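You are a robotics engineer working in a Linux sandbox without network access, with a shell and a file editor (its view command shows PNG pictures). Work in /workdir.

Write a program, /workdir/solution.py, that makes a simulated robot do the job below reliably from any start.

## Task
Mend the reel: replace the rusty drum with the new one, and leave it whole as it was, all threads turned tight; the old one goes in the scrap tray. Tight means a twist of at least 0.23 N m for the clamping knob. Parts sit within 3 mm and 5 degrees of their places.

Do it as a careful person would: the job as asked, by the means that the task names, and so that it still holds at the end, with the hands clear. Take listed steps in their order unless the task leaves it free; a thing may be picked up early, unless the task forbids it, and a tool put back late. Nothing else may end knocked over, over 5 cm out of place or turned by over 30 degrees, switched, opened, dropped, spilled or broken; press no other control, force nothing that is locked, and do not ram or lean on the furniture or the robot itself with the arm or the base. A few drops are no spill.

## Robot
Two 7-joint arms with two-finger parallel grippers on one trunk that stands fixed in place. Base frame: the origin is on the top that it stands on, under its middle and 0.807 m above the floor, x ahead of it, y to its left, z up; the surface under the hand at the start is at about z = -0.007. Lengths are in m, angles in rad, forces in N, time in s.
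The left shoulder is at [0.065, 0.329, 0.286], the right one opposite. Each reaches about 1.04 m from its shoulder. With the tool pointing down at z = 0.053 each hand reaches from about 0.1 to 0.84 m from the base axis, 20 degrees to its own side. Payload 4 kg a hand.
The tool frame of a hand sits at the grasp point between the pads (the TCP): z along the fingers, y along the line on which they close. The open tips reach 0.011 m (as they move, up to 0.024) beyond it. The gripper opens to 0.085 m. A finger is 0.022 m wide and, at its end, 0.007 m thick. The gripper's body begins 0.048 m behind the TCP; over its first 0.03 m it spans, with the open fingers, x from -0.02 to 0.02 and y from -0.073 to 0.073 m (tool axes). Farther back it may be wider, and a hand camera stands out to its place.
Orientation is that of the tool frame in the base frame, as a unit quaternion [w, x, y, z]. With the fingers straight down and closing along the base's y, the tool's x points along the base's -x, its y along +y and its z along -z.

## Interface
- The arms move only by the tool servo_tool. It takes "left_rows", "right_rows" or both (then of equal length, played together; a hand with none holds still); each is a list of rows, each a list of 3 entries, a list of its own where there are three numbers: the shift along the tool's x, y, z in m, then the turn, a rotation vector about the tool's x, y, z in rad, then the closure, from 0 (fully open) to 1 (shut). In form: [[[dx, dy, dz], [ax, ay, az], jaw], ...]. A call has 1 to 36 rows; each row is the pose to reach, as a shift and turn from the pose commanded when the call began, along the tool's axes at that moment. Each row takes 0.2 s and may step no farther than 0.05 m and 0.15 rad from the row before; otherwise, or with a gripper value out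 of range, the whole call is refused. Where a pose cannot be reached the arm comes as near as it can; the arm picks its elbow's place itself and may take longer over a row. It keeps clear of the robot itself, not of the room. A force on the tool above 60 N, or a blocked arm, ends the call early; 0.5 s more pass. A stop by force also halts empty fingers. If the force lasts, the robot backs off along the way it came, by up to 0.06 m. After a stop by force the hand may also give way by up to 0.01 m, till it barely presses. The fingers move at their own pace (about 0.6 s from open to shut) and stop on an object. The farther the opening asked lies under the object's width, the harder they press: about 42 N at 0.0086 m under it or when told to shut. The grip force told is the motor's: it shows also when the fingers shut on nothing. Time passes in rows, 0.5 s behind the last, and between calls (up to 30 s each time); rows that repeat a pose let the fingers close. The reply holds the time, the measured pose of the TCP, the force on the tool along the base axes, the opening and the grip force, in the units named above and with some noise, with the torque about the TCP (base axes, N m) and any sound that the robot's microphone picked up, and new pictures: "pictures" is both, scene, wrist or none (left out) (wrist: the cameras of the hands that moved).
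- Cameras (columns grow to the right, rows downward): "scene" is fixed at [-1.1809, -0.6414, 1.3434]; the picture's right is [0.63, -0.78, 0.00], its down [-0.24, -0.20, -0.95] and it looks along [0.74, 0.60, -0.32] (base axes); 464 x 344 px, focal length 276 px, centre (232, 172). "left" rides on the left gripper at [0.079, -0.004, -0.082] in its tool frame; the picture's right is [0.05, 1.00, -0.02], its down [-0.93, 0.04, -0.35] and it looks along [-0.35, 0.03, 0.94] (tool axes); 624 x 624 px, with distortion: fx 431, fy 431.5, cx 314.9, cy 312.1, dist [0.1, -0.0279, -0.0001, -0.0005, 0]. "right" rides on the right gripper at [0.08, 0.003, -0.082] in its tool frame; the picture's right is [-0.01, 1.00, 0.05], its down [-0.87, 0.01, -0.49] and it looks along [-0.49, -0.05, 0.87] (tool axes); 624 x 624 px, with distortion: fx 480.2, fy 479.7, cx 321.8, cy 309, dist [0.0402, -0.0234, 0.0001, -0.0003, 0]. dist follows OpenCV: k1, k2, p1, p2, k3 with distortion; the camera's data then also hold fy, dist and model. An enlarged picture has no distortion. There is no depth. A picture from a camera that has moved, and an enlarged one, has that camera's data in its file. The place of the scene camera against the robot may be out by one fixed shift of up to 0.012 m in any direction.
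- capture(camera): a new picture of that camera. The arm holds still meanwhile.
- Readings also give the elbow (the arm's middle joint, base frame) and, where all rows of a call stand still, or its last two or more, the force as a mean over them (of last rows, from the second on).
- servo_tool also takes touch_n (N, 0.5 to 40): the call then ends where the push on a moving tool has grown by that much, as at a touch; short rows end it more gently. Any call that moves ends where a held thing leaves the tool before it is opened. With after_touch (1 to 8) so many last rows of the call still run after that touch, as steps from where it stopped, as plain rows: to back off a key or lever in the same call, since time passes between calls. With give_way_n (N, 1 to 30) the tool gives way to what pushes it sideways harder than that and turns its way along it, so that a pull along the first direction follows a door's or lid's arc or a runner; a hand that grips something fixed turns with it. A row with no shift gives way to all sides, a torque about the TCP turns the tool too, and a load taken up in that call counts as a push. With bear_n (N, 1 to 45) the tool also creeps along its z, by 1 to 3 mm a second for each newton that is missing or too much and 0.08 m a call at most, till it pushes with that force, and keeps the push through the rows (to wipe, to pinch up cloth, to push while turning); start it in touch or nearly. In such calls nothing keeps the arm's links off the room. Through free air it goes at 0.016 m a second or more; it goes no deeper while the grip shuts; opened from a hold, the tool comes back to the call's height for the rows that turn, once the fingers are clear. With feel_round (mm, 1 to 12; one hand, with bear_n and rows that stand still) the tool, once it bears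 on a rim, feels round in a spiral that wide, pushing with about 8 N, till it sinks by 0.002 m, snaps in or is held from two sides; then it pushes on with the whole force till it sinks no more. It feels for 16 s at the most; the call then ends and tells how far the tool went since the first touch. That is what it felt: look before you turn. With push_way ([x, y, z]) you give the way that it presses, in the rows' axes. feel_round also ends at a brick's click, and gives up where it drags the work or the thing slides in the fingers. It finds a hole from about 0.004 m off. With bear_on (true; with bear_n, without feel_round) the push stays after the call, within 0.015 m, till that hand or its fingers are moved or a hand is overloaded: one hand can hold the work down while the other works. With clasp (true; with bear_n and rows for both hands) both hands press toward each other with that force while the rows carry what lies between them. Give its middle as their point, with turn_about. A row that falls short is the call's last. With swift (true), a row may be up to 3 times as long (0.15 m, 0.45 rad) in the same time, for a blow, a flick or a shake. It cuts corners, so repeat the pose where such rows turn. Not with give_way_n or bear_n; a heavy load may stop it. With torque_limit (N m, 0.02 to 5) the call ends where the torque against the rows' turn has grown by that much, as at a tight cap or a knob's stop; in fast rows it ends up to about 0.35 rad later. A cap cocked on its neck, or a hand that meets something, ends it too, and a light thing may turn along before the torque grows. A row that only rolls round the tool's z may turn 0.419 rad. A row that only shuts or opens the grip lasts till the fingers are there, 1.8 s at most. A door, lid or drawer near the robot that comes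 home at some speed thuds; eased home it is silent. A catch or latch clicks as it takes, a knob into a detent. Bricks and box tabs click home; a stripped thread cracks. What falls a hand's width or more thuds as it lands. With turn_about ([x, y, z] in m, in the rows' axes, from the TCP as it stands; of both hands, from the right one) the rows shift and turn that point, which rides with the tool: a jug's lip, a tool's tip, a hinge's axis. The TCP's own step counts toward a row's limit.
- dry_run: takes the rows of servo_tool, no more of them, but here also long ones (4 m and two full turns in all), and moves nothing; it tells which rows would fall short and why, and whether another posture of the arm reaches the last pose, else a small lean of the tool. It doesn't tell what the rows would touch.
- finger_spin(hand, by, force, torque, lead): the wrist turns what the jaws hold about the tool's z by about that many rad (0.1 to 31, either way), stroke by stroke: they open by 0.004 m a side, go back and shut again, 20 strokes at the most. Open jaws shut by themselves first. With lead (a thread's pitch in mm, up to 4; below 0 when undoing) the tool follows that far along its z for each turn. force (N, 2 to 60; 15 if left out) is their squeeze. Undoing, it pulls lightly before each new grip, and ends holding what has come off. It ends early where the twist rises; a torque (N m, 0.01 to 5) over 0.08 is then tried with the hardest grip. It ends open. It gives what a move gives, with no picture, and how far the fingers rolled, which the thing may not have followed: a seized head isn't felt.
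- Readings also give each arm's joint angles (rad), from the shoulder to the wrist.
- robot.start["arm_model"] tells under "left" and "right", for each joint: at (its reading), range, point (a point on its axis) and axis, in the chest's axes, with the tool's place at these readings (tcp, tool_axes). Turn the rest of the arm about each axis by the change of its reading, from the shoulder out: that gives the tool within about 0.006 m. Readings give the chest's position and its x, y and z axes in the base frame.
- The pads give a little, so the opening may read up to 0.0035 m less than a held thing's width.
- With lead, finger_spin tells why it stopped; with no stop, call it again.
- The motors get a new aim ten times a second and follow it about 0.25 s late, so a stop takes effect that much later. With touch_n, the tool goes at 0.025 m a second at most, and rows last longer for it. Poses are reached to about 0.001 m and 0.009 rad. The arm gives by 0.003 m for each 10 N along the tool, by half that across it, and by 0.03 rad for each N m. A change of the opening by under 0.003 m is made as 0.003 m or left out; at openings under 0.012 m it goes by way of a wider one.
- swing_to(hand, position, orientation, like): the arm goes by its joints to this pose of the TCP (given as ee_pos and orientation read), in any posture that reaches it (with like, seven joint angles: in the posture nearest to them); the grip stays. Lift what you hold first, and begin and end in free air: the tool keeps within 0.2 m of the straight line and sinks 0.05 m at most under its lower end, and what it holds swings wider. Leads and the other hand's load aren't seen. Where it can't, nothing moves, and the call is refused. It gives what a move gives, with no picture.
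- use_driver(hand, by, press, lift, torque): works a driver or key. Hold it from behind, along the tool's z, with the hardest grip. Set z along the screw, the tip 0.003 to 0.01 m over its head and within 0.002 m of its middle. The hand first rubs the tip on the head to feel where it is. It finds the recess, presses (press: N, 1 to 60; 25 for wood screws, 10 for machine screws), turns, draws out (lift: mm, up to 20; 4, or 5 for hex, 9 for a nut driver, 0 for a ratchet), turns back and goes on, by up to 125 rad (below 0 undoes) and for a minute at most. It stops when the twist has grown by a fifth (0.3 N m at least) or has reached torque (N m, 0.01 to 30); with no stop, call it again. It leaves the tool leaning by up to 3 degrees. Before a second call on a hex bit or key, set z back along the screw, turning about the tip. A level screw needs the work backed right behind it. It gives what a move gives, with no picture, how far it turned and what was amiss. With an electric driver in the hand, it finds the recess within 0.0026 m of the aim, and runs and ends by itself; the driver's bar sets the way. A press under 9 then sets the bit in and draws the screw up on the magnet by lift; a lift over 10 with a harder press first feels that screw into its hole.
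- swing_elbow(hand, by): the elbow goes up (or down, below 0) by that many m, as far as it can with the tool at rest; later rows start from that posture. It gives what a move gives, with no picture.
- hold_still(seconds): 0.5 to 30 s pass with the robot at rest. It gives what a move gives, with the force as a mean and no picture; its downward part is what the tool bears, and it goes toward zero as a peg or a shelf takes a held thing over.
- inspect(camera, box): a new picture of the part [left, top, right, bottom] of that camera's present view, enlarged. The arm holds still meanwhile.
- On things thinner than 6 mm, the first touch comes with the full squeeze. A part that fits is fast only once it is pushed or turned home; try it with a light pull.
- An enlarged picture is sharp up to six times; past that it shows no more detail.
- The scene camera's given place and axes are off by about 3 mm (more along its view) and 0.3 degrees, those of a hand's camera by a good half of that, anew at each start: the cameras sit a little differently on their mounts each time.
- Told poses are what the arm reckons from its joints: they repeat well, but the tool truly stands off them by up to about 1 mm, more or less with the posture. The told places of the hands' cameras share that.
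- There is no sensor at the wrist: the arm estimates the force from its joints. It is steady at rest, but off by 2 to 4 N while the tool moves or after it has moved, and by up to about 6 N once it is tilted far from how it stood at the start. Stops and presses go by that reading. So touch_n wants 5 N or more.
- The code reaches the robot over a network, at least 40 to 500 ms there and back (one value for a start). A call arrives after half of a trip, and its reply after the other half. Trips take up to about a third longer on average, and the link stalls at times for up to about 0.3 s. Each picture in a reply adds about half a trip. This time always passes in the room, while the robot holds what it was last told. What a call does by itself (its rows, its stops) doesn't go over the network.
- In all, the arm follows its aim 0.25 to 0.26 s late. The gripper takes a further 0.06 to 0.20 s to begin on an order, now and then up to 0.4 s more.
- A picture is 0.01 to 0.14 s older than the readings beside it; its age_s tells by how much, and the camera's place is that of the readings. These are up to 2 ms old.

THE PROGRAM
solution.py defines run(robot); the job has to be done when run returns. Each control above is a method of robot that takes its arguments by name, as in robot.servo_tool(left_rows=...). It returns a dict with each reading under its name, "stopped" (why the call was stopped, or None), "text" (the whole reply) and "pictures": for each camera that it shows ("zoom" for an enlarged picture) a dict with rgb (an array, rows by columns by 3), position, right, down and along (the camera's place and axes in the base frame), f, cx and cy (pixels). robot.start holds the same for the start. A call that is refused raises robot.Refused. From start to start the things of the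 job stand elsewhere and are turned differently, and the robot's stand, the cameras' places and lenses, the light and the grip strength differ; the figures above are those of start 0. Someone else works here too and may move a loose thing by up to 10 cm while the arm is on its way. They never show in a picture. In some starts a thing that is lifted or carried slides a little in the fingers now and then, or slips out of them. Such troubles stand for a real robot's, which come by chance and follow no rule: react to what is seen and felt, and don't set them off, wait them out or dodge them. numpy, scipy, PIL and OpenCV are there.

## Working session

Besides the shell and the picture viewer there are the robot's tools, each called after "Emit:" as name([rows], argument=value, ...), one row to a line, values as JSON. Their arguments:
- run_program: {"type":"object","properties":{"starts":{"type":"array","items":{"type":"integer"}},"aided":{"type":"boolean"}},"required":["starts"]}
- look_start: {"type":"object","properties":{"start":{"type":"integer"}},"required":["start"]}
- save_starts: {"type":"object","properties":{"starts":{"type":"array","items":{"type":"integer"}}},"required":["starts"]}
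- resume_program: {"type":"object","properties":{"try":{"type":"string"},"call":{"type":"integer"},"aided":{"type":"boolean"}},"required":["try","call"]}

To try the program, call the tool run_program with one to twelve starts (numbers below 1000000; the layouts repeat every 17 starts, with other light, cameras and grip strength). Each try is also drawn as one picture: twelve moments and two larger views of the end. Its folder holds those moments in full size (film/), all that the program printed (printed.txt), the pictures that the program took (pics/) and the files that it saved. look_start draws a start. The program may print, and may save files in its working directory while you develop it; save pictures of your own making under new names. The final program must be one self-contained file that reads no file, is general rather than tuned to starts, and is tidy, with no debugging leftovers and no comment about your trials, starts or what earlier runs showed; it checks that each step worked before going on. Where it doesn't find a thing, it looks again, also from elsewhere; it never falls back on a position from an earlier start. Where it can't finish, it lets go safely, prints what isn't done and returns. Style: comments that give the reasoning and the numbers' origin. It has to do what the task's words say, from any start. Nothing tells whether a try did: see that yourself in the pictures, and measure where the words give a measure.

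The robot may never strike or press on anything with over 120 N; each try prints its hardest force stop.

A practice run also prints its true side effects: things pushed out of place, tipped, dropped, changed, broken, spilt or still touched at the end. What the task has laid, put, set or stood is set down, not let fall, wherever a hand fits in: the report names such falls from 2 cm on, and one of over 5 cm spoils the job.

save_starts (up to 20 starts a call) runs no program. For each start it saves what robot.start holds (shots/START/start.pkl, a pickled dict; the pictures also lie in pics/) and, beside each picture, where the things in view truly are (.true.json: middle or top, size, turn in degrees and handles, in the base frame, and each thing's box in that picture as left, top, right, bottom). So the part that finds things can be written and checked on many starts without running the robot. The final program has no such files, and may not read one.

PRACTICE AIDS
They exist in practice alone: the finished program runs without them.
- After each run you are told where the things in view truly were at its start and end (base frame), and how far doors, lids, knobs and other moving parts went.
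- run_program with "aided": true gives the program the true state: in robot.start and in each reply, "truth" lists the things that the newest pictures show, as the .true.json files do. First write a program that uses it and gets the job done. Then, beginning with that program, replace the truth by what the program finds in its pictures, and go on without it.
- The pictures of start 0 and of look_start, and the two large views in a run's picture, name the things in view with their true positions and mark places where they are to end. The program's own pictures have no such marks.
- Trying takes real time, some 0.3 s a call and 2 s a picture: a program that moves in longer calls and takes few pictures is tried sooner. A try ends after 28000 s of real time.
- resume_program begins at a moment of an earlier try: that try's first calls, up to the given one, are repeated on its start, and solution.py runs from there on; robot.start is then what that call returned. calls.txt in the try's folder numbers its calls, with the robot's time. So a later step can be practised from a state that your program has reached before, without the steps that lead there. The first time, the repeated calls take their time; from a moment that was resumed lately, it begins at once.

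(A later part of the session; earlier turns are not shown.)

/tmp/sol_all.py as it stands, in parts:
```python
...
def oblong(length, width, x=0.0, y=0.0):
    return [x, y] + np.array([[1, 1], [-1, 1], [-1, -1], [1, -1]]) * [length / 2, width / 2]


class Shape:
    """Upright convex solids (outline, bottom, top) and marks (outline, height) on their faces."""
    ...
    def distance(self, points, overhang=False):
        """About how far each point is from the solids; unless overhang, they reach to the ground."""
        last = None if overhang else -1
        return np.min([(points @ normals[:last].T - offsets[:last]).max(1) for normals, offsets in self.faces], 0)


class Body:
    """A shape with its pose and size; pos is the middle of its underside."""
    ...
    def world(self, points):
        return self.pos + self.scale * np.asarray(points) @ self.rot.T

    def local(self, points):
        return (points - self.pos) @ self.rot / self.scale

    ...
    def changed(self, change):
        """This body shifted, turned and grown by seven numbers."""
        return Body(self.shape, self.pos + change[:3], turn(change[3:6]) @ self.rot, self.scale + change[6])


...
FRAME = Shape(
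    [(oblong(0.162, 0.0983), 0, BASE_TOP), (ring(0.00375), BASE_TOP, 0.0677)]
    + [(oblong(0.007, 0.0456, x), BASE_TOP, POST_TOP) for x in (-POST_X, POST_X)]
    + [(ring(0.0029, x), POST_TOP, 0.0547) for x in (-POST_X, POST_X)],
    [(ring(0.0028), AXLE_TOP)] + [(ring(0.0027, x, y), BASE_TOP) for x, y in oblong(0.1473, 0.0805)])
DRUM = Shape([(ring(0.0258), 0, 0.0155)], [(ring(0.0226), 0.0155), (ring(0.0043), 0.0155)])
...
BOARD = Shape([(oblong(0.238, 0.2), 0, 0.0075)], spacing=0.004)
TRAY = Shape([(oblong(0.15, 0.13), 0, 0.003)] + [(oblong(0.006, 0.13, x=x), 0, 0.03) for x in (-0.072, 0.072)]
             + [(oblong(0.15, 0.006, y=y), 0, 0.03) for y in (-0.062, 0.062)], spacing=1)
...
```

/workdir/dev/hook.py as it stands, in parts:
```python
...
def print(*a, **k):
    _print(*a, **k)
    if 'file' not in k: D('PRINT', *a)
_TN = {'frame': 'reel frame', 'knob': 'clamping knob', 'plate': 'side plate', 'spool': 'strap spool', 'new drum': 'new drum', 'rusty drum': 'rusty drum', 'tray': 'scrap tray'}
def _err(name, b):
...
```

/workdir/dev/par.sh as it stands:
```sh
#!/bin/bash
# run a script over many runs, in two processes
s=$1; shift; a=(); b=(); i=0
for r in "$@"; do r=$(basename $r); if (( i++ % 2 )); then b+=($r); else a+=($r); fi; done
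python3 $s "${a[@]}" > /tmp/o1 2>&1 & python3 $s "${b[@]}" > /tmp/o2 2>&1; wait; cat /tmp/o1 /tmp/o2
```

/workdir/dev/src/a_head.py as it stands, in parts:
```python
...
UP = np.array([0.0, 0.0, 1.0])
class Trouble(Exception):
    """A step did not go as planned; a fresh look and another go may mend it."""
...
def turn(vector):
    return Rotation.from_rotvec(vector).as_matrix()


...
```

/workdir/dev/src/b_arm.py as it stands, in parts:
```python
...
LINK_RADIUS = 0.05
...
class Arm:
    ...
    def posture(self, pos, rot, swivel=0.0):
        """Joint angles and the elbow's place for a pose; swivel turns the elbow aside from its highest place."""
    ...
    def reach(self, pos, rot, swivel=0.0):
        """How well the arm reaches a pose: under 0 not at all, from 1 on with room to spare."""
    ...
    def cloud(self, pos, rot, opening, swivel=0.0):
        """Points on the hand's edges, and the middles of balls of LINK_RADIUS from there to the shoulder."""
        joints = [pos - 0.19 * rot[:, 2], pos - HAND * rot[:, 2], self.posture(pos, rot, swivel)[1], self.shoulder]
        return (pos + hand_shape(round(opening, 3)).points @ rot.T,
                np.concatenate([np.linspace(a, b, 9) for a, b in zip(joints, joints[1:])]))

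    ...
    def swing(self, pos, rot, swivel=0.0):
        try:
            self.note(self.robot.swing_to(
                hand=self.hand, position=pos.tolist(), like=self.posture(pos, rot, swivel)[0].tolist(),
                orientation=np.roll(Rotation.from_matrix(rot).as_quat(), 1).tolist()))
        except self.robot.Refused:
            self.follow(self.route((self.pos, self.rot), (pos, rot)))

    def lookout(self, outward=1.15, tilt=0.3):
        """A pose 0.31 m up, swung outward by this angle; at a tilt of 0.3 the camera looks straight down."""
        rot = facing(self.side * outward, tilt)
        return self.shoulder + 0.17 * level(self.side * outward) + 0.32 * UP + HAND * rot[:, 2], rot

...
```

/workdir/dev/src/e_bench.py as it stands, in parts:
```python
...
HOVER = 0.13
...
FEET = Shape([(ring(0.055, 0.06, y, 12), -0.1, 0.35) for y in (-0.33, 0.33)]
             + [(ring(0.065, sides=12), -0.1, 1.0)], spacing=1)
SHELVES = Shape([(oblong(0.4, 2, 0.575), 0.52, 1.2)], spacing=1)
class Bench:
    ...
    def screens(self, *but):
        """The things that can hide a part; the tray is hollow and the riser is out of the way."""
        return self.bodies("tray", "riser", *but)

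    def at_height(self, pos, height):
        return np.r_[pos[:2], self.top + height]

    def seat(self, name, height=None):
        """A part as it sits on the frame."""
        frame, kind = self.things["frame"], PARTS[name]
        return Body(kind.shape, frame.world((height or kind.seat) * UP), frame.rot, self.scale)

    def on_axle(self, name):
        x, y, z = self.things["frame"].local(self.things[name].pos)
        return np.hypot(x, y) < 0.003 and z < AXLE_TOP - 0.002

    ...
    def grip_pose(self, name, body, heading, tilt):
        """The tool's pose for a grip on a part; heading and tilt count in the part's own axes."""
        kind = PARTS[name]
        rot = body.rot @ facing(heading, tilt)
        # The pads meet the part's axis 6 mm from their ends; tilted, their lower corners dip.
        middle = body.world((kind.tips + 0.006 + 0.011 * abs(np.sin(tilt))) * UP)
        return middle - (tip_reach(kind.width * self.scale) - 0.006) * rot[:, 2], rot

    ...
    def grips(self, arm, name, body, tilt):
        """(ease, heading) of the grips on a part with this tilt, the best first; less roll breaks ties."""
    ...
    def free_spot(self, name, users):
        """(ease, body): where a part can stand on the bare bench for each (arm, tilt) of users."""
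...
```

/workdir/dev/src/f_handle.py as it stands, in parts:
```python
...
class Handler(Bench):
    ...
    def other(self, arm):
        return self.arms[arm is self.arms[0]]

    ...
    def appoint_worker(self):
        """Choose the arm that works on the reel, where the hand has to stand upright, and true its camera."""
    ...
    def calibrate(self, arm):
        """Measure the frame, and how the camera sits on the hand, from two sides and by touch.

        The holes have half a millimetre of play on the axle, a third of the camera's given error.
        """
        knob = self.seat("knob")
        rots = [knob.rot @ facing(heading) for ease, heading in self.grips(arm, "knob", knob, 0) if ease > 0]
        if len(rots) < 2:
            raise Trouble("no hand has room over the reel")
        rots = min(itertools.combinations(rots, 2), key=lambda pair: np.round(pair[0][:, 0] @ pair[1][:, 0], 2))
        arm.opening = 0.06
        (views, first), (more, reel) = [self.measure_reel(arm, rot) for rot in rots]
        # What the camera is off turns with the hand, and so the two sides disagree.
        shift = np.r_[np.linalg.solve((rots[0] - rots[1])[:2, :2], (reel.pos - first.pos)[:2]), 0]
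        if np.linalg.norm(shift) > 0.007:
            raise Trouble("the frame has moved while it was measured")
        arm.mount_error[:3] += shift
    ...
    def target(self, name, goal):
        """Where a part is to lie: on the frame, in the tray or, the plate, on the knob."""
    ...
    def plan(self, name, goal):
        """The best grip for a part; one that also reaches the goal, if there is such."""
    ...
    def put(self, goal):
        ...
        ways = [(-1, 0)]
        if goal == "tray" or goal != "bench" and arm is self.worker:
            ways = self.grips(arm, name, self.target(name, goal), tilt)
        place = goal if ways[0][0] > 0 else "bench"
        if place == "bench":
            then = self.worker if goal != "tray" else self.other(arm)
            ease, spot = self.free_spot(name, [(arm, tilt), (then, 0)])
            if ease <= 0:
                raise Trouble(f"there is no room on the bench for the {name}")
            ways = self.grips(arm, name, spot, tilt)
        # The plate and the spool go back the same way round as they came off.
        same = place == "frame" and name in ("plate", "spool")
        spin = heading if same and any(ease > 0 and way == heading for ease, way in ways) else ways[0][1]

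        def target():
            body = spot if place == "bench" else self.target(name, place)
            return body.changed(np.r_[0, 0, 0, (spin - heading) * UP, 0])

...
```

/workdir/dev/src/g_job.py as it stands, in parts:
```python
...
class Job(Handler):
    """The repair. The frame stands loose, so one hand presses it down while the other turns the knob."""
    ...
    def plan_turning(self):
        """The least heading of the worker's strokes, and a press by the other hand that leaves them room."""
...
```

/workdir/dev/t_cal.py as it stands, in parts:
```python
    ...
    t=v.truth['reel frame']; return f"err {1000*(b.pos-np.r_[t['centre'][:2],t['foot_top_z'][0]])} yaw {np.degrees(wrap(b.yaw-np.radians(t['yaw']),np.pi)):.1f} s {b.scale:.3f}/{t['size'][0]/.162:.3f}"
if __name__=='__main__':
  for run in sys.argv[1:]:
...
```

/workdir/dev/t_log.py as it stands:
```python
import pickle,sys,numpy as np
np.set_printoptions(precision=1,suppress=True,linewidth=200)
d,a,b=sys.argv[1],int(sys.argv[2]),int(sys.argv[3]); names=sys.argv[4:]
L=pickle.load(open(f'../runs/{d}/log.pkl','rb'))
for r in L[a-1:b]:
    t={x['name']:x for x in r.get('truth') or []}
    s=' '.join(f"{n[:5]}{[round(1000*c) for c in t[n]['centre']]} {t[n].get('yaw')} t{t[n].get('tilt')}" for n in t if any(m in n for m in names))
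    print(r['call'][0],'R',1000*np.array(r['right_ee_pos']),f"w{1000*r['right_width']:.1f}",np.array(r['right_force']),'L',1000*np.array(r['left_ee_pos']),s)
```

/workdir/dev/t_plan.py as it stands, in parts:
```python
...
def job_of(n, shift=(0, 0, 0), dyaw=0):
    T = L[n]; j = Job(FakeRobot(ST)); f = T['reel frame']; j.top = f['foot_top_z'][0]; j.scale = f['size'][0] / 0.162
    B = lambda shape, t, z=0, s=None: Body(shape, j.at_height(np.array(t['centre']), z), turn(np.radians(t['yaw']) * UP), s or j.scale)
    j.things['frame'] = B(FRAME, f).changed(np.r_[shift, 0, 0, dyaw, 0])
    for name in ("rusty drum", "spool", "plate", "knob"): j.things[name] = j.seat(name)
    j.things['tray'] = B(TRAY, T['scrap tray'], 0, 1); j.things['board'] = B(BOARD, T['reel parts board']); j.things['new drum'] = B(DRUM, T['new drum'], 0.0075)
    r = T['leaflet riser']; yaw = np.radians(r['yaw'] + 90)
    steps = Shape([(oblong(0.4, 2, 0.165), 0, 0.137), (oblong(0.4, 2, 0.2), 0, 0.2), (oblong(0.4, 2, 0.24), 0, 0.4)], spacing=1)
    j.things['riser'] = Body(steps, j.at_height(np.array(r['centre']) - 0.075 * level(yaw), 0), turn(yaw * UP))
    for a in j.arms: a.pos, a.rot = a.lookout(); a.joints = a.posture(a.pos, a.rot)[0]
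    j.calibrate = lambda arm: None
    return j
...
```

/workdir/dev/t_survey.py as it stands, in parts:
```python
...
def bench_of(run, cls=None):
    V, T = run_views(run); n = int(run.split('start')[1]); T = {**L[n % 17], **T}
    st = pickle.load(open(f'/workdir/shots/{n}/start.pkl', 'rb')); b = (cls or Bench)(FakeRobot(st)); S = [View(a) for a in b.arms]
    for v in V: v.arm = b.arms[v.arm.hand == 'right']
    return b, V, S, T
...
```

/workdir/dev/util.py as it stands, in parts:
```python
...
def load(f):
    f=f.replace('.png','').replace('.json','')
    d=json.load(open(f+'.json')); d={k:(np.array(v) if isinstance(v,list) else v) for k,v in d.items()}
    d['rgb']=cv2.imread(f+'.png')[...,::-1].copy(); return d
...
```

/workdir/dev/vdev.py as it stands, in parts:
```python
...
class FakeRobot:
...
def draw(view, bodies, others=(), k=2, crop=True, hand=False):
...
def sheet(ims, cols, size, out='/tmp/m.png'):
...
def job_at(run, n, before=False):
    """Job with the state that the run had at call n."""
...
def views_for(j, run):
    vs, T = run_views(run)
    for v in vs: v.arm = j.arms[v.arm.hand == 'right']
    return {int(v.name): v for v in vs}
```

```bash
cd /workdir/dev; grep -B9 -A6 "^\[309 t=740\]   fit frame" ../runs/031_start80/dbg.txt | cut -c1-140; python3 t_log.py 031_start80 298 309 | cut -c1-120; grep -A5 -B3 "^\[139 t=408\]   fit frame" ../runs/031_start74/dbg.txt | cut -c1-140; python3 - <<'E'
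import pickle, numpy as np
np.set_printoptions(precision=2, suppress=True, linewidth=200)
L=pickle.load(open('/workdir/runs/031_start74/log.pkl','rb'))
for d in L:
    n,name,kw=d['call']
    if 128<=n<=139 or 389<=n<=410:
        print(n,name[:5],[k[:6] for k in kw if k!='pictures'][:2], 'L',np.round(1000*np.array(d['left_ee_pos'])),np.array(d['left_force']),d['left_ft_torque'][2],'R',np.round(1000*np.array(d['right_ee_pos'])),np.array(d['right_force']),d['right_ft_torque'][2],d['stopped'] and d['stopped'][:90])
E
```

```text
[291 t=694] put plate frame True [250. -54.  52.]
[291 t=694] PLAN knob frame 3.69 right 5.50 tilt 0 0s
[293 t=698]   fit knob ok 0.85 d [0.5 0.3 0. ] dyaw -0.2 tilt 0.0 h -0.3 
[297 t=708] picked knob 0.03
[300 t=712]   fit knob ok 0.87 d [-0.8 -0.7  0. ] dyaw 0.4 tilt 0.4 h 102.0 
[300 t=712]   fit frame ok 0.74 d [-0.5 -0.1  0. ] dyaw -0.1 tilt 0.0 h 0.0 
[304 t=718]   touch [ 0.2 -0.5 13.1] [-0.3 -0.5  0.2]
[305 t=735]   [305] ['the right tool went since the first touch: [0.0, 0.0, 0.0]']
[306 t=736]   fit knob ok 0.78 d [ 0.3 -0.1 -0.4] dyaw 0.4 tilt 0.3 h 60.6 
[309 t=740]   fit frame ok 0.65 d [ 4.2 -5.5  0. ] dyaw 0.2 tilt 0.0 h 0.0 
[309 t=740]   fit knob ok 0.85 d [-0.4  0.3  0.4] dyaw -0.3 tilt 0.3 h 61.0 
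[309 t=740] put knob frame True [255. -60.  61.]
[311 t=749] turning [0.06, -0.11, -0.32, 0.75, -0.0] 23s
[314 t=782]   fit frame ok 0.67 d [-0.2 -0.   0. ] dyaw -0.1 tilt 0.0 h 0.0 
[317 t=791] hold [-0.5  0.1 -0.7] [-3.7  5.3 24.3] sw 0.39 elbow [301.9  95.1 537. ] [306.2 104.2 541.6]
[320 t=800]   fit frame ok 0.65 d [ 0.2 -0.3  0. ] dyaw 0.1 tilt 0.0 h 0.0 
298 R [250.5 -55.5 129.1] w30.0 [ 0.2 -1.  -0.2] L [166.8 568.6 310. ] 
299 R [251.5 -55.4 129.3] w30.0 [-0.8 -0.7  0.9] L [166.8 568.6 310.1] 
300 R [251.4 -55.2 129.2] w30.0 [-0.7 -0.5  0.9] L [166.7 568.6 310.1] 
301 R [251.1 -54.1 130.8] w30.0 [ 0.1 -1.5  0.7] L [166.7 568.6 310.1] 
302 R [251.5 -53.9  99.8] w30.0 [-0.6 -1.7  0.2] L [166.7 568.6 310.1] 
303 R [251.7 -54.4 100.2] w30.0 [ 0.3 -1.1  0.7] L [166.8 568.6 310.1] 
304 R [251.7 -54.9  95.3] w30.0 [-0.3 -0.5  0.2] L [166.8 568.6 310.1] 
305 R [251.7 -54.7  88.2] w30.0 [-0.2 -1.2  5.2] L [166.8 568.6 310.1] 
306 R [251.7 -54.7  88.2] w30.0 [-1.9 -2.7  9. ] L [166.7 568.6 310.1] 
307 R [251.7 -54.7  88.3] w43.7 [-1.2 -1.8 -1.1] L [166.8 568.6 310.1] 
308 R [250.2 -54.8 126.7] w43.7 [ 0.3 -1.   0.4] L [166.8 568.6 310.1] 
309 R [250.2 -54.8 126.8] w43.7 [ 0.2 -1.   0.5] L [166.7 568.6 310.1] 
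[124 t=366]   stroke None 2.35 tq -0.06 w 30.0 over 8.2 [ 0.9  0.4 -1. ] [ 0.1 -0.  -0. ] H 25.3
[129 t=374]   fit frame ok 0.88 d [ 0.1 -0.6  0. ] dyaw -0.7 tilt 0.0 h 0.0 
[129 t=374]   fit knob ok 0.86 d [ 0.1  0.1 -0.1] dyaw 0.7 tilt 0.0 h 62.9 
[139 t=408]   fit frame ok 0.85 d [-1.2  3.4  0. ] dyaw 0.5 tilt 0.0 h 0.0 
[139 t=408]   fit knob ok 0.89 d [-0.  -0.1  0.5] dyaw 0.2 tilt 0.0 h 63.3 
[143 t=414]   comes_off True [ 1.5  1.3 -1.2]
[144 t=415] picked knob 0.03
[146 t=419]   fit knob ok 0.88 d [ 0.1 -0.2  0. ] dyaw -0.3 tilt 0.1 h 102.4 
[152 t=430]   touch [ 0.6 -0.2  7.3] [-0.6  0.   0.2]
128 servo ['right_'] L [280.  12.  26.] [-0.8  2.5 25.5] -0.05 R [264. -74. 127.] [-0.1  0.6 -0.8] -0.37 None
129 servo ['right_'] L [280.  12.  26.] [-0.7  2.5 25.3] -0.06 R [264. -74. 127.] [-0.2  0.2 -0.9] -0.37 None
130 servo ['right_'] L [280.  12.  26.] [-0.5  2.2 25.2] -0.03 R [ 224. -126.  310.] [ 2.3 -0.4 -1.4] -0.24 None
131 swing ['hand', 'positi'] L [280.  12.  26.] [-0.9  2.5 25.3] -0.05 R [ 166. -568.  310.] [ 1.6 -0.2 -0.1] -0.14 None
132 servo ['left_r'] L [279.  12. 116.] [ 0.   2.7 -2.4] -0.08 R [ 167. -568.  310.] [ 1.6 -0.4 -0.1] -0.13 None
133 swing ['hand', 'positi'] L [278.  13. 117.] [ 0.3  1.2 -0.7] 0.0 R [ 167. -568.  310.] [ 1.5 -0.4  0. ] -0.13 None
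134 servo ['left_r'] L [279.  13. 126.] [-1.1  0.  -3.2] 0.05 R [ 167. -568.  310.] [ 1.5 -0.5 -0.1] -0.12 None
135 servo ['left_r'] L [279. 190. 310.] [ 0.1  0.7 -1.4] -0.06 R [ 167. -568.  310.] [ 1.6 -0.4 -0.1] -0.13 None
136 swing ['hand', 'positi'] L [167. 569. 310.] [ 1.8 -0.3 -0.2] 0.16 R [ 167. -568.  310.] [ 1.7 -0.3  0. ] -0.14 None
137 swing ['hand', 'positi'] L [167. 569. 310.] [ 1.8 -0.5 -0.3] 0.16 R [ 224. -126.  310.] [ 2.2  0.6 -0.7] -0.08 None
138 servo ['right_'] L [167. 569. 310.] [ 2.  -0.3 -0.2] 0.16 R [264. -75. 126.] [ 0.4 -0.2 -0.9] -0.14 None
139 servo ['right_'] L [167. 569. 310.] [ 1.7 -0.3 -0.5] 0.15 R [264. -75. 126.] [ 0.6  0.2 -0.6] -0.14 None
389 servo ['right_'] L [280.  14.  21.] [ 0.9  1.8 25.2] -0.07 R [262. -73.  78.] [ 1.6  1.2 -1.7] -0.05 None
390 servo ['right_'] L [280.  14.  22.] [ 0.8  1.7 25.2] -0.08 R [262. -73.  78.] [-0.5  0.3 -1.4] -0.03 None
391 servo ['right_'] L [280.  14.  22.] [ 0.8  1.7 25.4] -0.08 R [262. -73.  79.] [-0.6  1.4 -1.7] -0.17 None
392 servo ['right_'] L [280.  14.  22.] [ 1.   1.5 25.1] -0.01 R [262. -73.  79.] [-2.2  2.  -0.9] -0.14 None
393 servo ['right_', 'torque'] L [280.  14.  22.] [ 0.9  2.4 26.9] 0.01 R [262. -73.  79.] [-0.5  2.2  2.1] 0.34 stopped in row 12 (right hand): the torque grew by the amount asked; the commanded pose is
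394 servo ['right_'] L [280.  14.  22.] [ 0.6  1.3 26.1] 0.08 R [261. -73.  79.] [1.5 1.3 0.3] 0.07 None
395 servo ['right_'] L [280.  14.  22.] [ 0.6  1.3 26. ] 0.06 R [262. -73.  79.] [ 0.4  1.6 -0.3] -0.01 None
396 servo ['right_'] L [280.  14.  22.] [ 0.6  1.4 26.2] 0.06 R [263. -73.  78.] [ 0.4 -0.2 -1.2] 0.06 None
397 servo ['right_'] L [280.  14.  22.] [ 0.4  0.5 23.5] 0.28 R [262. -73.  79.] [-0.9  1.7 -1.8] -0.22 None
398 servo ['right_', 'torque'] L [281.  14.  22.] [ 3.5  0.3 25.5] -0.26 R [259. -73.  78.] [-0.6  0.6  4.4] 0.52 stopped in row 6 (right hand): the torque grew by the amount asked; the commanded pose is 
399 servo ['right_'] L [280.  14.  22.] [ 3.3  0.3 25.7] -0.24 R [260. -72.  78.] [ 1.7  1.7 -1.6] 0.08 None
400 servo ['right_'] L [280.  14.  22.] [ 3.5  0.6 25.7] -0.26 R [262. -74.  78.] [ 1.6  1.6 -1.2] 0.06 None
401 servo ['right_'] L [280.  14.  22.] [ 3.3  0.5 25.9] -0.24 R [262. -73.  79.] [ 1.1  2.1 -0.7] 0.0 None
402 servo ['right_'] L [280.  14.  22.] [ 3.1  0.5 25.8] -0.24 R [262. -73. 127.] [ 2.2  1.5 -1.8] -0.18 None
403 servo ['right_'] L [280.  14.  22.] [ 3.3  0.5 25.8] -0.27 R [262. -73. 126.] [ 2.2  1.7 -1.7] -0.19 None
404 servo ['right_'] L [280.  14.  22.] [ 3.3  0.3 25.7] -0.25 R [ 223. -125.  310.] [ 0.6  1.3 -1.3] -0.19 None
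405 swing ['hand', 'positi'] L [280.  14.  22.] [ 3.   0.6 25.7] -0.26 R [ 167. -568.  310.] [ 0.3 -0.1 -1.2] -0.15 None
406 servo ['left_r'] L [277.  15. 115.] [ 0.1  0.7 -1.5] -0.32 R [ 167. -568.  310.] [ 0.3 -0.2 -0.9] -0.15 None
407 swing ['hand', 'positi'] L [277.  15. 115.] [-0.2  1.  -1.3] -0.14 R [ 167. -568.  310.] [ 0.1 -0.1 -0.9] -0.14 None
408 servo ['left_r'] L [277.  15. 126.] [-1.5  1.  -1.8] 0.03 R [ 167. -568.  310.] [ 0.5  0.  -1. ] -0.16 None
409 servo ['left_r'] L [300. 226. 311.] [ 0.9  0.4 -1.4] -0.07 R [ 167. -568.  310.] [ 0.3 -0.1 -0.9] -0.16 None
410 swing ['hand', 'positi'] L [166. 568. 310.] [ 2.7 -0.7 -0.4] 0.06 R [ 167. -568.  310.] [ 0.2 -0.1 -1.1] -0.15 None
```

```bash
cd /workdir/dev; sed -n 40,80p vdev.py; cat t_show.py
```

```text
    if hand:
        for p in view.project(view.hand.world(Shape(view.hand.shape.solids, spacing=0.001).points)): cv2.circle(im, tuple(np.round((p + 0.5) * k).astype(int)), 1, (255, 255, 0), -1)
    if crop and allp:
        q = np.concatenate(allp) * k; lo = np.maximum(q.min(0) - 30, 0).astype(int); hi = (q.max(0) + 30).astype(int); im = im[lo[1]:hi[1], lo[0]:hi[0]]
    im = im.copy(); cv2.putText(im, getattr(view, 'name', ''), (3, 14), 0, 0.55, (0, 255, 255), 1)
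    return im
def sheet(ims, cols, size, out='/tmp/m.png'):
    size = (size, size) if np.isscalar(size) else size; cs = []
    for im in ims:
        if im.ndim == 2: im = np.dstack([im] * 3)
        k = min(size[0] / im.shape[1], size[1] / im.shape[0]); im = cv2.resize(im, None, fx=k, fy=k, interpolation=cv2.INTER_AREA if k < 1 else cv2.INTER_LINEAR)
        c = np.zeros((size[1], size[0], 3), np.uint8); c[:im.shape[0], :im.shape[1]] = im[:size[1], :size[0]]; cs.append(c)
    while len(cs) % cols: cs.append(cs[0] * 0)
    cv2.imwrite(out, np.vstack([np.hstack(cs[i:i + cols]) for i in range(0, len(cs), cols)]))

def nearest(view, b, others, reach):
    pts, nrm, clear, off = view.edges_near(b, others, reach)
    if not len(pts): return pts, nrm, nrm, clear
    best = np.arange(len(pts)), (clear * np.exp(-(off / reach) ** 2)).argmax(1)
    return pts, nrm, view.project(b.world(pts)) + off[best][:, None] * nrm, clear[best]

def job_at(run, n, before=False):
    """Job with the state that the run had at call n."""
    S, taken = pickle.load(open(f'/workdir/runs/{run}/states.pkl', 'rb')); st = [s for s in S if s['n'] <= n]; st = [s for s in st if s['n'] == st[-1]['n']][0 if before else -1]
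    j = Job(FakeRobot(pickle.load(open('/workdir/shots/0/start.pkl', 'rb')))); j.top, j.scale, j.taken = st['top'], st['scale'], taken
    steps = Shape([(oblong(0.4, 2, 0.165), 0, 0.137), (oblong(0.4, 2, 0.2), 0, 0.2), (oblong(0.4, 2, 0.24), 0, 0.4)], spacing=1)
    sh = dict(frame=FRAME, tray=TRAY, board=BOARD, riser=steps, **{k: v.shape for k, v in PARTS.items()})
    j.things = {k: Body(sh[k], *v) for k, v in st['before' if before else 'things'].items()}
    for a, m, t in zip(j.arms, st['mount'], st['tint']):
        a.mount_error, a.bench_tint = m, t; a.pos, a.rot = a.lookout(); a.joints = a.posture(a.pos, a.rot)[0]
        if a.hand == st['worker']: j.worker = a
    j.calibrate = lambda arm: None
    return j
def views_for(j, run):
    vs, T = run_views(run)
    for v in vs: v.arm = j.arms[v.arm.hand == 'right']
    return {int(v.name): v for v in vs}
from vdev import *
ims=[]
for spec in sys.argv[1:]:
    run,n,name=spec.split(':'); n=int(n); j=job_at(run,n,True); v=views_for(j,run)[n]
    b=j.things[name]; o=j.screens(name); spin=0 if b.shape in (DRUM,SPOOL) else .05
    f=fit(b,[v],[.002,.002,.001,.02,.02,spin],o); ok=j.refit(name,[v]); print(spec,f'{f.match:.2f} ev {f.evidence:.0f}',j.is_it(name,f,[v]),ok,f'{j.things[name].match:.2f}')
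    if name=='knob': print(np.median(v.tint_of(f,np.c_[ring(.01,sides=24),np.full(24,.0172)]),0))
    ims.append(draw(v,[j.things[name] if ok else f],o))
sheet(ims,min(len(ims),3),420)
```

```bash
cd /workdir/dev; cat > t.py <<'E'
from vdev import *
run='031_start80'; j=job_at(run,300); V=views_for(j,run)
sheet([draw(V[n],[j.things['frame']],j.screens('frame','knob'),crop=False) for n in (300,306,309)],3,560)
E
python3 t.py
```

```text
(no output)
```

View /tmp/m.png

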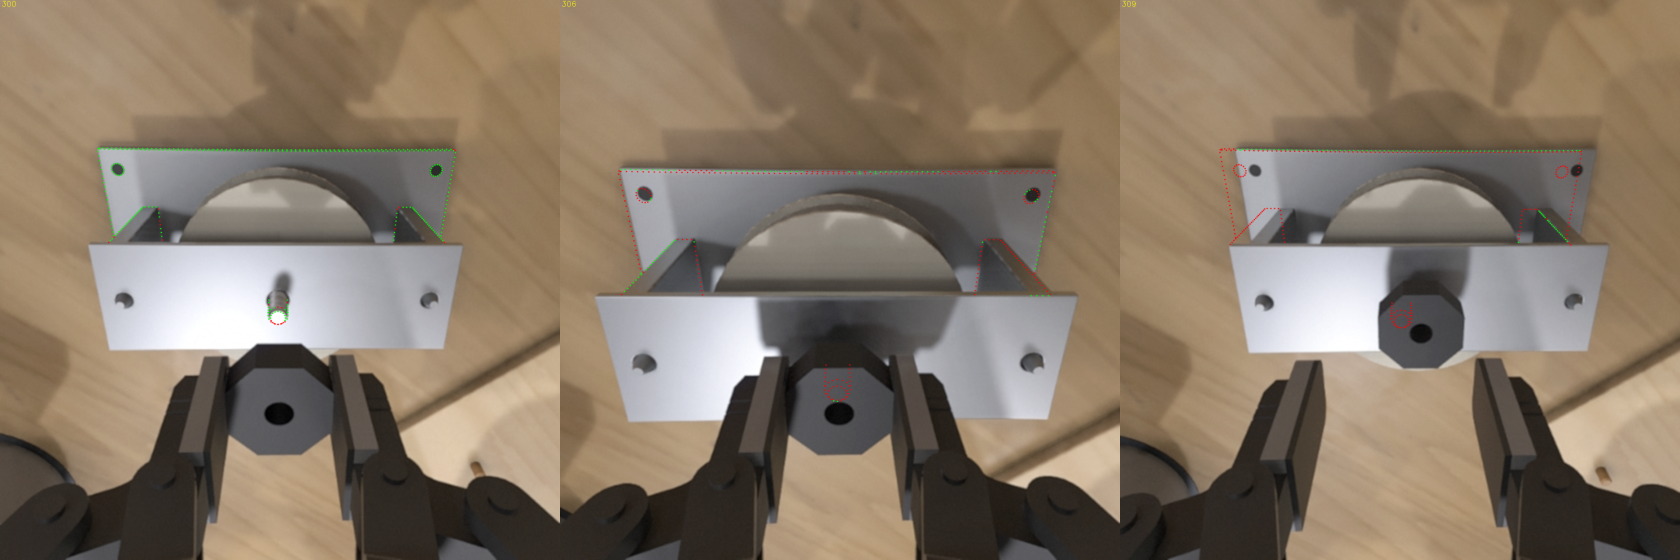

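```bash
cd /workdir/dev; cat > t.py <<'E'
from t_plan import *
for n in range(17):
    T=L[n]; f=lambda k:(np.round(np.array(T[k]['centre'][:2])*1000).astype(int).tolist(),int(T[k]['yaw'])) if k in T else None
    r=T['leaflet riser']; a=np.radians(T['postage label printer']['yaw']+90); R=turn(-a*UP)[:2,:2]; o=np.array(T['postage label printer']['centre'][:2])
    g=lambda k:(np.round(R@(np.array(T[k]['centre'][:2])-o)*1000).astype(int).tolist(),int(T[k]['yaw']-np.degrees(a)))
    print(n,f('reel frame'),f('scrap tray'),f('new drum')[0],f('leaflet riser'),'| bench',f('postage label printer'),g('reel frame'),g('scrap tray'),g('reel parts board'),g('leaflet riser'))
E
python3 t.py
```

```text
0 ([186, 57], -72) ([251, 337], -113) [205, -121] ([511, 31], -90) | bench ([562, -342], -90) ([-376, 399], -72) ([-311, 679], -113) ([-309, 109], -89) ([-51, 373], -90)
1 ([217, -54], -111) ([281, 229], -90) [355, -241] ([615, -25], -87) | bench ([625, -363], -88) ([-397, 323], -113) ([-323, 604], -92) ([-278, 62], -108) ([2, 338], -89)
2 ([199, -31], -97) ([207, 227], -102) [335, -355] ([568, -43], -87) | bench ([593, -376], -87) ([-375, 365], -100) ([-354, 622], -105) ([-247, 40], -79) ([-8, 334], -90)
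3 ([393, 246], -98) ([326, 498], -97) [245, -11] ([583, 221], -93) | bench ([574, -146], -95) ([-214, 375], -93) ([-303, 620], -92) ([-321, 75], -89) ([-23, 366], -88)
4 ([202, 9], -78) ([264, 299], -107) [230, -270] ([592, -10], -94) | bench ([625, -355], -87) ([-403, 386], -81) ([-326, 672], -110) ([-343, 93], -111) ([-15, 346], -97)
5 ([318, -41], -52) ([232, 204], -73) [316, -299] ([559, -80], -86) | bench ([643, -441], -87) ([-304, 416], -55) ([-377, 666], -76) ([-353, 125], -88) ([-65, 365], -89)
6 ([264, -72], -64) ([305, 206], -104) [251, -354] ([593, -64], -93) | bench ([605, -411], -93) ([-358, 321], -61) ([-332, 600], -101) ([-331, 62], -111) ([-30, 346], -90)
7 ([272, 270], -95) ([325, 513], -90) [221, -56] ([580, 177], -98) | bench ([592, -160], -95) ([-356, 400], -90) ([-325, 647], -85) ([-304, 44], -91) ([-41, 335], -93)
8 ([179, -30], -88) ([299, 214], -98) [217, -286] ([542, -85], -96) | bench ([570, -430], -94) ([-418, 372], -84) ([-315, 624], -94) ([-325, 74], -74) ([-52, 342], -92)
9 ([248, -44], -67) ([167, 159], -87) [218, -324] ([533, -104], -96) | bench ([530, -443], -89) ([-275, 404], -68) ([-352, 608], -88) ([-269, 113], -87) ([9, 339], -97)
10 ([308, 295], -118) ([182, 502], -63) [345, 146] ([526, 288], -85) | bench ([591, -67], -84) ([-244, 390], -124) ([-347, 609], -69) ([-277, 130], -95) ([-28, 360], -91)
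11 ([225, -21], -86) ([248, 178], -113) [206, -380] ([576, -131], -99) | bench ([570, -469], -92) ([-360, 436], -84) ([-344, 635], -111) ([-310, 83], -81) ([-6, 338], -97)Traceback (most recent call last):
  File "/workdir/dev/t.py", line 4, in <module>
    r=T['leaflet riser']; a=np.radians(T['postage label printer']['yaw']+90); R=turn(-a*UP)[:2,:2]; o=np.array(T['postage label printer']['centre'][:2])
                                       ~^^^^^^^^^^^^^^^^^^^^^^^^^
KeyError: 'postage label printer'
```

```bash
cd /workdir/dev; cat > t_rand.py <<'E'
from vdev import *
import time
ST = pickle.load(open('/workdir/shots/0/start.pkl', 'rb'))
def job_rand(seed):
    r = np.random.default_rng(seed); U = r.uniform
    while True:
        j = Job(FakeRobot(ST)); j.top = U(-0.012, 0.002); j.scale = U(0.96, 1.05)
        o = np.array([U(0.52, 0.645), U(-0.48, -0.33) if r.random() < 0.6 else U(-0.2, -0.05), 0]); a = np.radians(U(-7, 7)); R = turn(a * UP)
        B = lambda shape, x, y, yaw, s=None: Body(shape, j.at_height(o + R @ [U(*x) / 1000, U(*y) / 1000, 0], 0), turn((a + np.radians(U(*yaw))) * UP), s or j.scale)
        f = B(FRAME, (-425, -205), (315, 445), (-135, -45)); t = B(TRAY, (-385, -295), (595, 685), (-117, -63), 1); b = B(BOARD, (-360, -240), (35, 135), (-115, -65))
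        ri = B(None, (-140, -65), (330, 375), (-8, 4), 1); ri.shape = Shape([(oblong(0.4, 2, 0.165), 0, 0.137), (oblong(0.4, 2, 0.2), 0, 0.2), (oblong(0.4, 2, 0.24), 0, 0.4)], spacing=1)
        pts = lambda x: x.world(Shape([x.shape.solids[0]], spacing=0.01).points)
        gap = lambda p, q: q.shape.distance(q.local(pts(p) * [1, 1, 0] + (j.top - .1) * UP)).min()
        feet = Body(FEET, np.zeros(3), np.eye(3))
        if min(gap(f, t), gap(f, b), gap(f, ri), gap(b, ri), gap(t, ri)) > 0.015 and min(gap(x, feet) for x in (f, t, b)) > 0.0 and f.pos[0] > 0.16: break
    j.things['frame'] = f
    for name in ("rusty drum", "spool", "plate", "knob"): j.things[name] = j.seat(name)
    j.things['knob'].rot = turn(U(0, 6.3) * UP)
    j.things.update(tray=t, board=b, riser=ri); j.things['new drum'] = Body(DRUM, b.world([U(-.09, .09), U(-.075, .075), .0075]), np.eye(3), j.scale)
    # the office things at the right
    y = ((j.grid - o) @ R)[..., 1]; j.taken = (y < -0.13) | (y > 0.75)
    for arm in j.arms: arm.pos, arm.rot = arm.lookout(); arm.joints = arm.posture(arm.pos, arm.rot)[0]
    def cal(arm):
        if sum(e > 0 for e, h in j.grips(arm, 'knob', j.seat('knob'), 0)) < 2: raise Trouble('no hand has room over the reel')
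    j.calibrate = cal
    return j
def fake_move(j, name, goal, log):
    for k in range(5):
        j.appoint_worker(); g = j.plan(name, goal)
        if name == 'knob' and j.on_axle('knob'): j.plan_turning()
        _, name, arm, heading, tilt = g
        j.things[name] = j.things[name].changed(np.r_[0, 0, 0.1, 0, 0, 0, 0])
        ways = [(-1, 0)]
        if goal == "tray" or goal != "bench" and arm is j.worker: ways = j.grips(arm, name, j.target(name, goal), tilt)
        place = goal if ways[0][0] > 0 else 'bench'
        if place == 'bench':
            then = j.worker if goal != "tray" else j.other(arm)
            ease, spot = j.free_spot(name, [(arm, tilt), (then, 0)])
            if ease <= 0: raise Trouble(f"no room on the bench for the {name}")
        else: spot = j.target(name, goal)
        j.things[name] = spot
        if place != goal or tilt or arm is not j.worker: log.append(f'{name}>{place}:{arm.hand[0]}{tilt}')
        if place == goal: return
    raise Trouble(f'loop {name}')
if __name__ == '__main__':
  for seed in map(int, sys.argv[1:]):
    j = job_rand(seed); log = []; t0 = time.time(); f = j.things['frame']
    try:
        for s in [("knob", "bench"), ("plate", "knob"), ("spool", "bench"), ("rusty drum", "tray"), ("new drum", "frame"), ("spool", "frame"), ("plate", "frame"), ("knob", "frame")]: fake_move(j, *s, log)
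        o = 'ok'
    except Trouble as e: o = f'FAIL {s} {e}'
    print(seed, o, np.round(f.pos[:2] * 1000), round(np.degrees(f.yaw)), j.worker and j.worker.hand, *log, f'{time.time() - t0:.0f}s', flush=True)
E
timeout 560 ./par.sh t_rand.py $(seq 0 29) | cut -c1-200
```

```text
0 ok [323. -41.] -60 right rusty drum>tray:r-0.35 new drum>frame:r-0.35 24s
2 FAIL ('knob', 'bench') no hand has room over the reel [375.  27.] -71 None 0s
4 ok [328. 306.] -95 right rusty drum>tray:l-0.2 14s
6 ok [341. -67.] -125 right knob>bench:r0.2 plate>knob:r0.2 spool>bench:r0.2 rusty drum>tray:r0.2 new drum>frame:r-0.35 spool>frame:r-0.2 plate>frame:r0.2 knob>frame:r-0.2 30s
8 ok [241. 303.] -127 right rusty drum>tray:l-0.35 29s
10 FAIL ('knob', 'bench') no hand has room over the reel [389.  44.] -102 None 0s
12 ok [256. -80.] -85 right 19s
14 ok [346. 301.] -92 right rusty drum>tray:l-0.35 23s
16 ok [350.  63.] -138 right knob>bench:r0.2 plate>knob:r-0.5 spool>bench:r0.2 rusty drum>tray:r0.2 new drum>frame:r-0.2 spool>frame:r0.2 plate>frame:r-0.5 knob>frame:r0.2 36s
18 ok [204. 228.] -79 right rusty drum>tray:l-0.35 spool>frame:r0.2 21s
20 ok [344. 300.] -98 right rusty drum>tray:l-0.2 18s
22 ok [245. 261.] -124 right rusty drum>tray:r0.5 new drum>frame:r-0.2 19s
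24 ok [200.  48.] -71 right plate>knob:r0.2 plate>frame:r0.2 knob>frame:r0.2 29s
26 ok [300. 221.] -66 right rusty drum>tray:l-0.35 18s
28 ok [314. 173.] -111 right rusty drum>tray:r0.5 new drum>frame:r0.2 24s
1 ok [302. 219.] -87 right rusty drum>tray:l-0.35 spool>frame:r-0.2 27s
3 ok [ 306. -125.] -70 right new drum>frame:r-0.35 24s
5 FAIL ('knob', 'bench') no hand has room over the reel [418.  21.] -103 None 0s
7 ok [273. -46.] -72 right new drum>frame:r-0.2 25s
9 ok [317. 316.] -127 right rusty drum>tray:l-0.2 21s
11 ok [297.  -4.] -114 right new drum>frame:r-0.35 27s
13 ok [284. 388.] -132 left knob>bench:l-0.2 plate>bench:l-0.2 spool>bench:l-0.2 rusty drum>tray:l-0.2 new drum>frame:l-0.2 spool>frame:l-0.2 plate>bench:l0 plate>frame:l-0.2 knob>frame:l-0.2 15s
15 ok [359. 284.] -91 right rusty drum>tray:r0.35 25s
17 ok [270. -44.] -70 right new drum>frame:r-0.5 28s
19 ok [281. -62.] -104 right new drum>frame:r-0.35 spool>frame:r-0.2 28s
21 FAIL ('knob', 'bench') no hand has room over the reel [409. -55.] -87 None 0s
23 ok [ 234. -122.] -68 right new drum>frame:r-0.35 24s
25 ok [248.  13.] -80 right plate>knob:r-0.35 rusty drum>tray:r-0.2 new drum>frame:r-0.5 plate>frame:r-0.35 knob>frame:r0.2 23s
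27 FAIL ('knob', 'bench') no hand has room over the reel [175. 238.] -122 None 0s
29 ok [259. -24.] -63 right rusty drum>tray:r-0.2 new drum>frame:r-0.5 29s
```

```bash
cd /workdir/dev; cat why.py | head -20; cat t_elmax.py; cat > t.py <<'E'
from t_rand import *
np.set_printoptions(precision=0)
def gaps(j,arm,pos,rot,opening,but=()):
    hand, links = arm.cloud(pos, rot, opening); spare = np.where((hand - pos) @ rot[:, 2] < -0.025, 0.005, 0)
    g=dict(reach=arm.reach(pos,rot)*.008,feet=FEET.distance(hand).min()-.012,feetl=FEET.distance(links[:18]).min()-LINK_RADIUS-.012,shelf=(SHELVES.distance(links, overhang=True).min() - LINK_RADIUS))
    for n,b in j.things.items():
        if n not in but: g[n]=(b.shape.distance(b.local(hand)) - spare).min(); g[n+'_l']=b.shape.distance(b.local(links)).min() - LINK_RADIUS
    return {k:round(1000*v) for k,v in g.items() if v<0.003}
for s in (2,5,10,21,27,6):
    j=job_rand(s); print(s,1000*j.things['frame'].pos,1000*j.things['riser'].pos)
    for arm in j.arms:
        for e,h in j.grips(arm,'knob',j.seat('knob'),0)[:1]:
            p,r=j.grip_pose('knob',j.seat('knob'),h,0)
            print('  ',arm.hand,round(e,2),gaps(j,arm,p,r,.044,('knob',)),gaps(j,arm,j.at_height(p,HOVER),r,.044,('knob',)),1000*arm.posture(j.at_height(p,HOVER),r)[1])
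E
python3 t.py; python3 - <<'E'
import pickle,numpy as np
L=pickle.load(open('/workdir/dev/layouts.pkl','rb'))
print(sorted({k for T in L.values() for k in T if 'calc' not in k}))
for n,T in sorted(L.items()):
    print(n,[(k[:14],T[k]['centre'][:2]) for k in ('reel frame','leaflet riser','postage label printer plug') if k in T])
E
```

```text
from vdev import *
def why(j,arm,pos,rot,opening,but=()):
    hand,links=arm.cloud(pos,rot,opening); spare=np.where((hand-pos)@rot[:,2]<-0.025,0.005,0)
    g={'top':(hand[:,2]-j.top+0.01-4*spare).min(),'feet':FEET.distance(hand).min()-0.012,'feetL':FEET.distance(links[:18]).min()-LINK_RADIUS-0.012,'shelf':SHELVES.distance(links,True).min()-LINK_RADIUS}
    for n,b in j.things.items():
        if n in but: continue
        g[n]=(b.shape.distance(b.local(hand))-spare).min(); g[n+'L']=b.shape.distance(b.local(links)).min()-LINK_RADIUS
    k=min(g,key=g.get); return f'reach {arm.reach(pos,rot):.2f} span {np.linalg.norm(pos-HAND*rot[:,2]-arm.shoulder):.3f} q {arm.posture(pos,rot)[0].round(2)} {k} {1000*g[k]:.0f}'
from vdev import *
np.set_printoptions(precision=2)
for d in sys.argv[1:]:
    G=pickle.load(open(d+'/log.pkl','rb')); o=[]
    for h in ('left','right'):
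        A=Arm(FakeRobot(G[0]),h); r=max(G,key=lambda r:r[h+'_elbow'][0]); A.note(r)
        o.append(f"{h[0]} #{r['call'][0]} {np.array(r[h+'_elbow'])} pred {A.posture(A.pos,A.rot)[1][0]:.2f} q3 {A.joints[2]:.2f} tcp {A.pos}")
    print(d[8:],*o)
2 [375.  27.  -5.] [512.  21.  -5.]
   left -0.28 {'reach': -2} {'reach': -2, 'shelf': -9} [210. 185. 651.]
   right -0.18 {'reach': -1} {'reach': -1, 'shelf': -10} [ 215. -155.  636.]
5 [418.  21.  -3.] [560.  30.  -3.]
   left -0.25 {'reach': -2, 'shelf': -11} {'reach': -2, 'shelf': -24} [235. 179. 637.]
   right -0.05 {'reach': 0, 'shelf': -11} {'reach': 0, 'shelf': -25} [ 238. -155.  624.]
10 [389.  44.   1.] [584. -62.   1.]
   left -0.19 {'reach': -2, 'shelf': -7} {'reach': -2, 'shelf': -20} [214. 196. 654.]
   right -0.18 {'reach': -2, 'shelf': -3} {'reach': -2, 'shelf': -18} [ 222. -146.  628.]
21 [409. -55.  -9.] [ 560. -112.   -9.]
   left -0.21 {'reach': 2, 'shelf': -6} {'reach': 2, 'shelf': -20} [237. 135. 613.]
   right -0.28 {'reach': 1, 'shelf': -7} {'reach': 1, 'shelf': -17} [ 230. -196.  647.]
27 [175. 238.   0.] [478. 238.   0.]
   left -2.54 {'reach': -23, 'feet': -25} {'reach': -12, 'feet': -25} [ 45. 342. 706.]
   right -0.39 {'reach': -3, 'feetl': -4} {'reach': -3, 'feetl': -5} [120. -37. 582.]
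6 [341. -67.  -0.] [ 525. -102.   -0.]
   left 0.27 {} {} [198. 136. 633.]
   right 0.15 {} {} [ 185. -213.  670.]
['alkaline battery', 'clamping knob', 'heavy hole punch', 'label roll lid', 'leaflet riser', 'new drum', 'postage label printer', 'postage label printer cord', 'postage label printer plug', 'postage label printer print button', 'postal scale', 'punch lever', 'punch pins', 'punch waste drawer', 'reel frame', 'reel leaflet', 'reel parts board', 'reel scrap', 'scrap tray', 'side plate', 'strap spool']
0 [('reel frame', [0.186, 0.057]), ('leaflet riser', [0.511, 0.031])]
1 [('reel frame', [0.217, -0.054]), ('leaflet riser', [0.615, -0.025])]
2 [('reel frame', [0.199, -0.031]), ('leaflet riser', [0.568, -0.043]), ('postage label ', [0.752, -0.446])]
3 [('reel frame', [0.393, 0.246]), ('leaflet riser', [0.583, 0.221])]
4 [('reel frame', [0.202, 0.009]), ('leaflet riser', [0.592, -0.01])]
5 [('reel frame', [0.318, -0.041]), ('leaflet riser', [0.559, -0.08]), ('postage label ', [0.802, -0.512])]
6 [('reel frame', [0.264, -0.072]), ('leaflet riser', [0.593, -0.064]), ('postage label ', [0.755, -0.499])]
7 [('reel frame', [0.272, 0.27]), ('leaflet riser', [0.58, 0.177])]
8 [('reel frame', [0.179, -0.03]), ('leaflet riser', [0.542, -0.085])]
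9 [('reel frame', [0.248, -0.044]), ('leaflet riser', [0.533, -0.104])]
10 [('reel frame', [0.308, 0.295]), ('leaflet riser', [0.526, 0.288]), ('postage label ', [0.752, -0.131])]
11 [('reel frame', [0.225, -0.021]), ('leaflet riser', [0.576, -0.131])]
12 [('reel frame', [0.25, -0.054]), ('leaflet riser', [0.534, -0.098])]
13 [('reel frame', [0.287, 0.272]), ('leaflet riser', [0.592, 0.195])]
14 [('reel frame', [0.23, 0.354]), ('leaflet riser', [0.588, 0.253])]
15 [('reel frame', [0.201, -0.037]), ('leaflet riser', [0.547, -0.08])]
16 [('reel frame', [0.253, 0.221]), ('leaflet riser', [0.55, 0.172])]
```

```bash
cd /workdir/dev; ls ../shots | tr '\n' ' '; cat > t.py <<'E'
from t_plan import *
ims=[]
for n in (0,9,12,5,3,10):
    p=pickle.load(open(f'/workdir/shots/{n}/start.pkl','rb'))['pictures']['scene']; k=4
    im=cv2.resize(np.ascontiguousarray(p['rgb'][...,::-1]),None,fx=k,fy=k,interpolation=cv2.INTER_CUBIC)
    ax=np.array([p[x] for x in('right','down','along')]).T
    def P(q):
        s=(np.array(q)-p['position'])@ax; return tuple(int(v) for v in k*(s[:2]/s[2]*p['f']+[p['cx']+.5,p['cy']+.5]))
    top=L[n]['reel frame']['foot_top_z'][0]
    for x,c in((.375,(0,0,255)),(.425,(0,255,255)),(.475,(0,255,0)),(.525,(255,0,0))):
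        for y in np.arange(-.6,.8,.05): cv2.circle(im,P([x,y,.525+top]),2,c,-1)
    im=im[0:700,800:1856].copy(); cv2.putText(im,f"{n} riser {L[n]['leaflet riser']['centre'][0]}",(10,680),0,1,(0,0,255),2); ims.append(im)
sheet(ims,2,(790,524))
E
python3 t.py
```

```text
0 1 10 1001 1002 1003 11 12 13 14 15 16 17 18 19 2 25 26 3 34 35 36 4 42 43 5 6 7 8 9 
```

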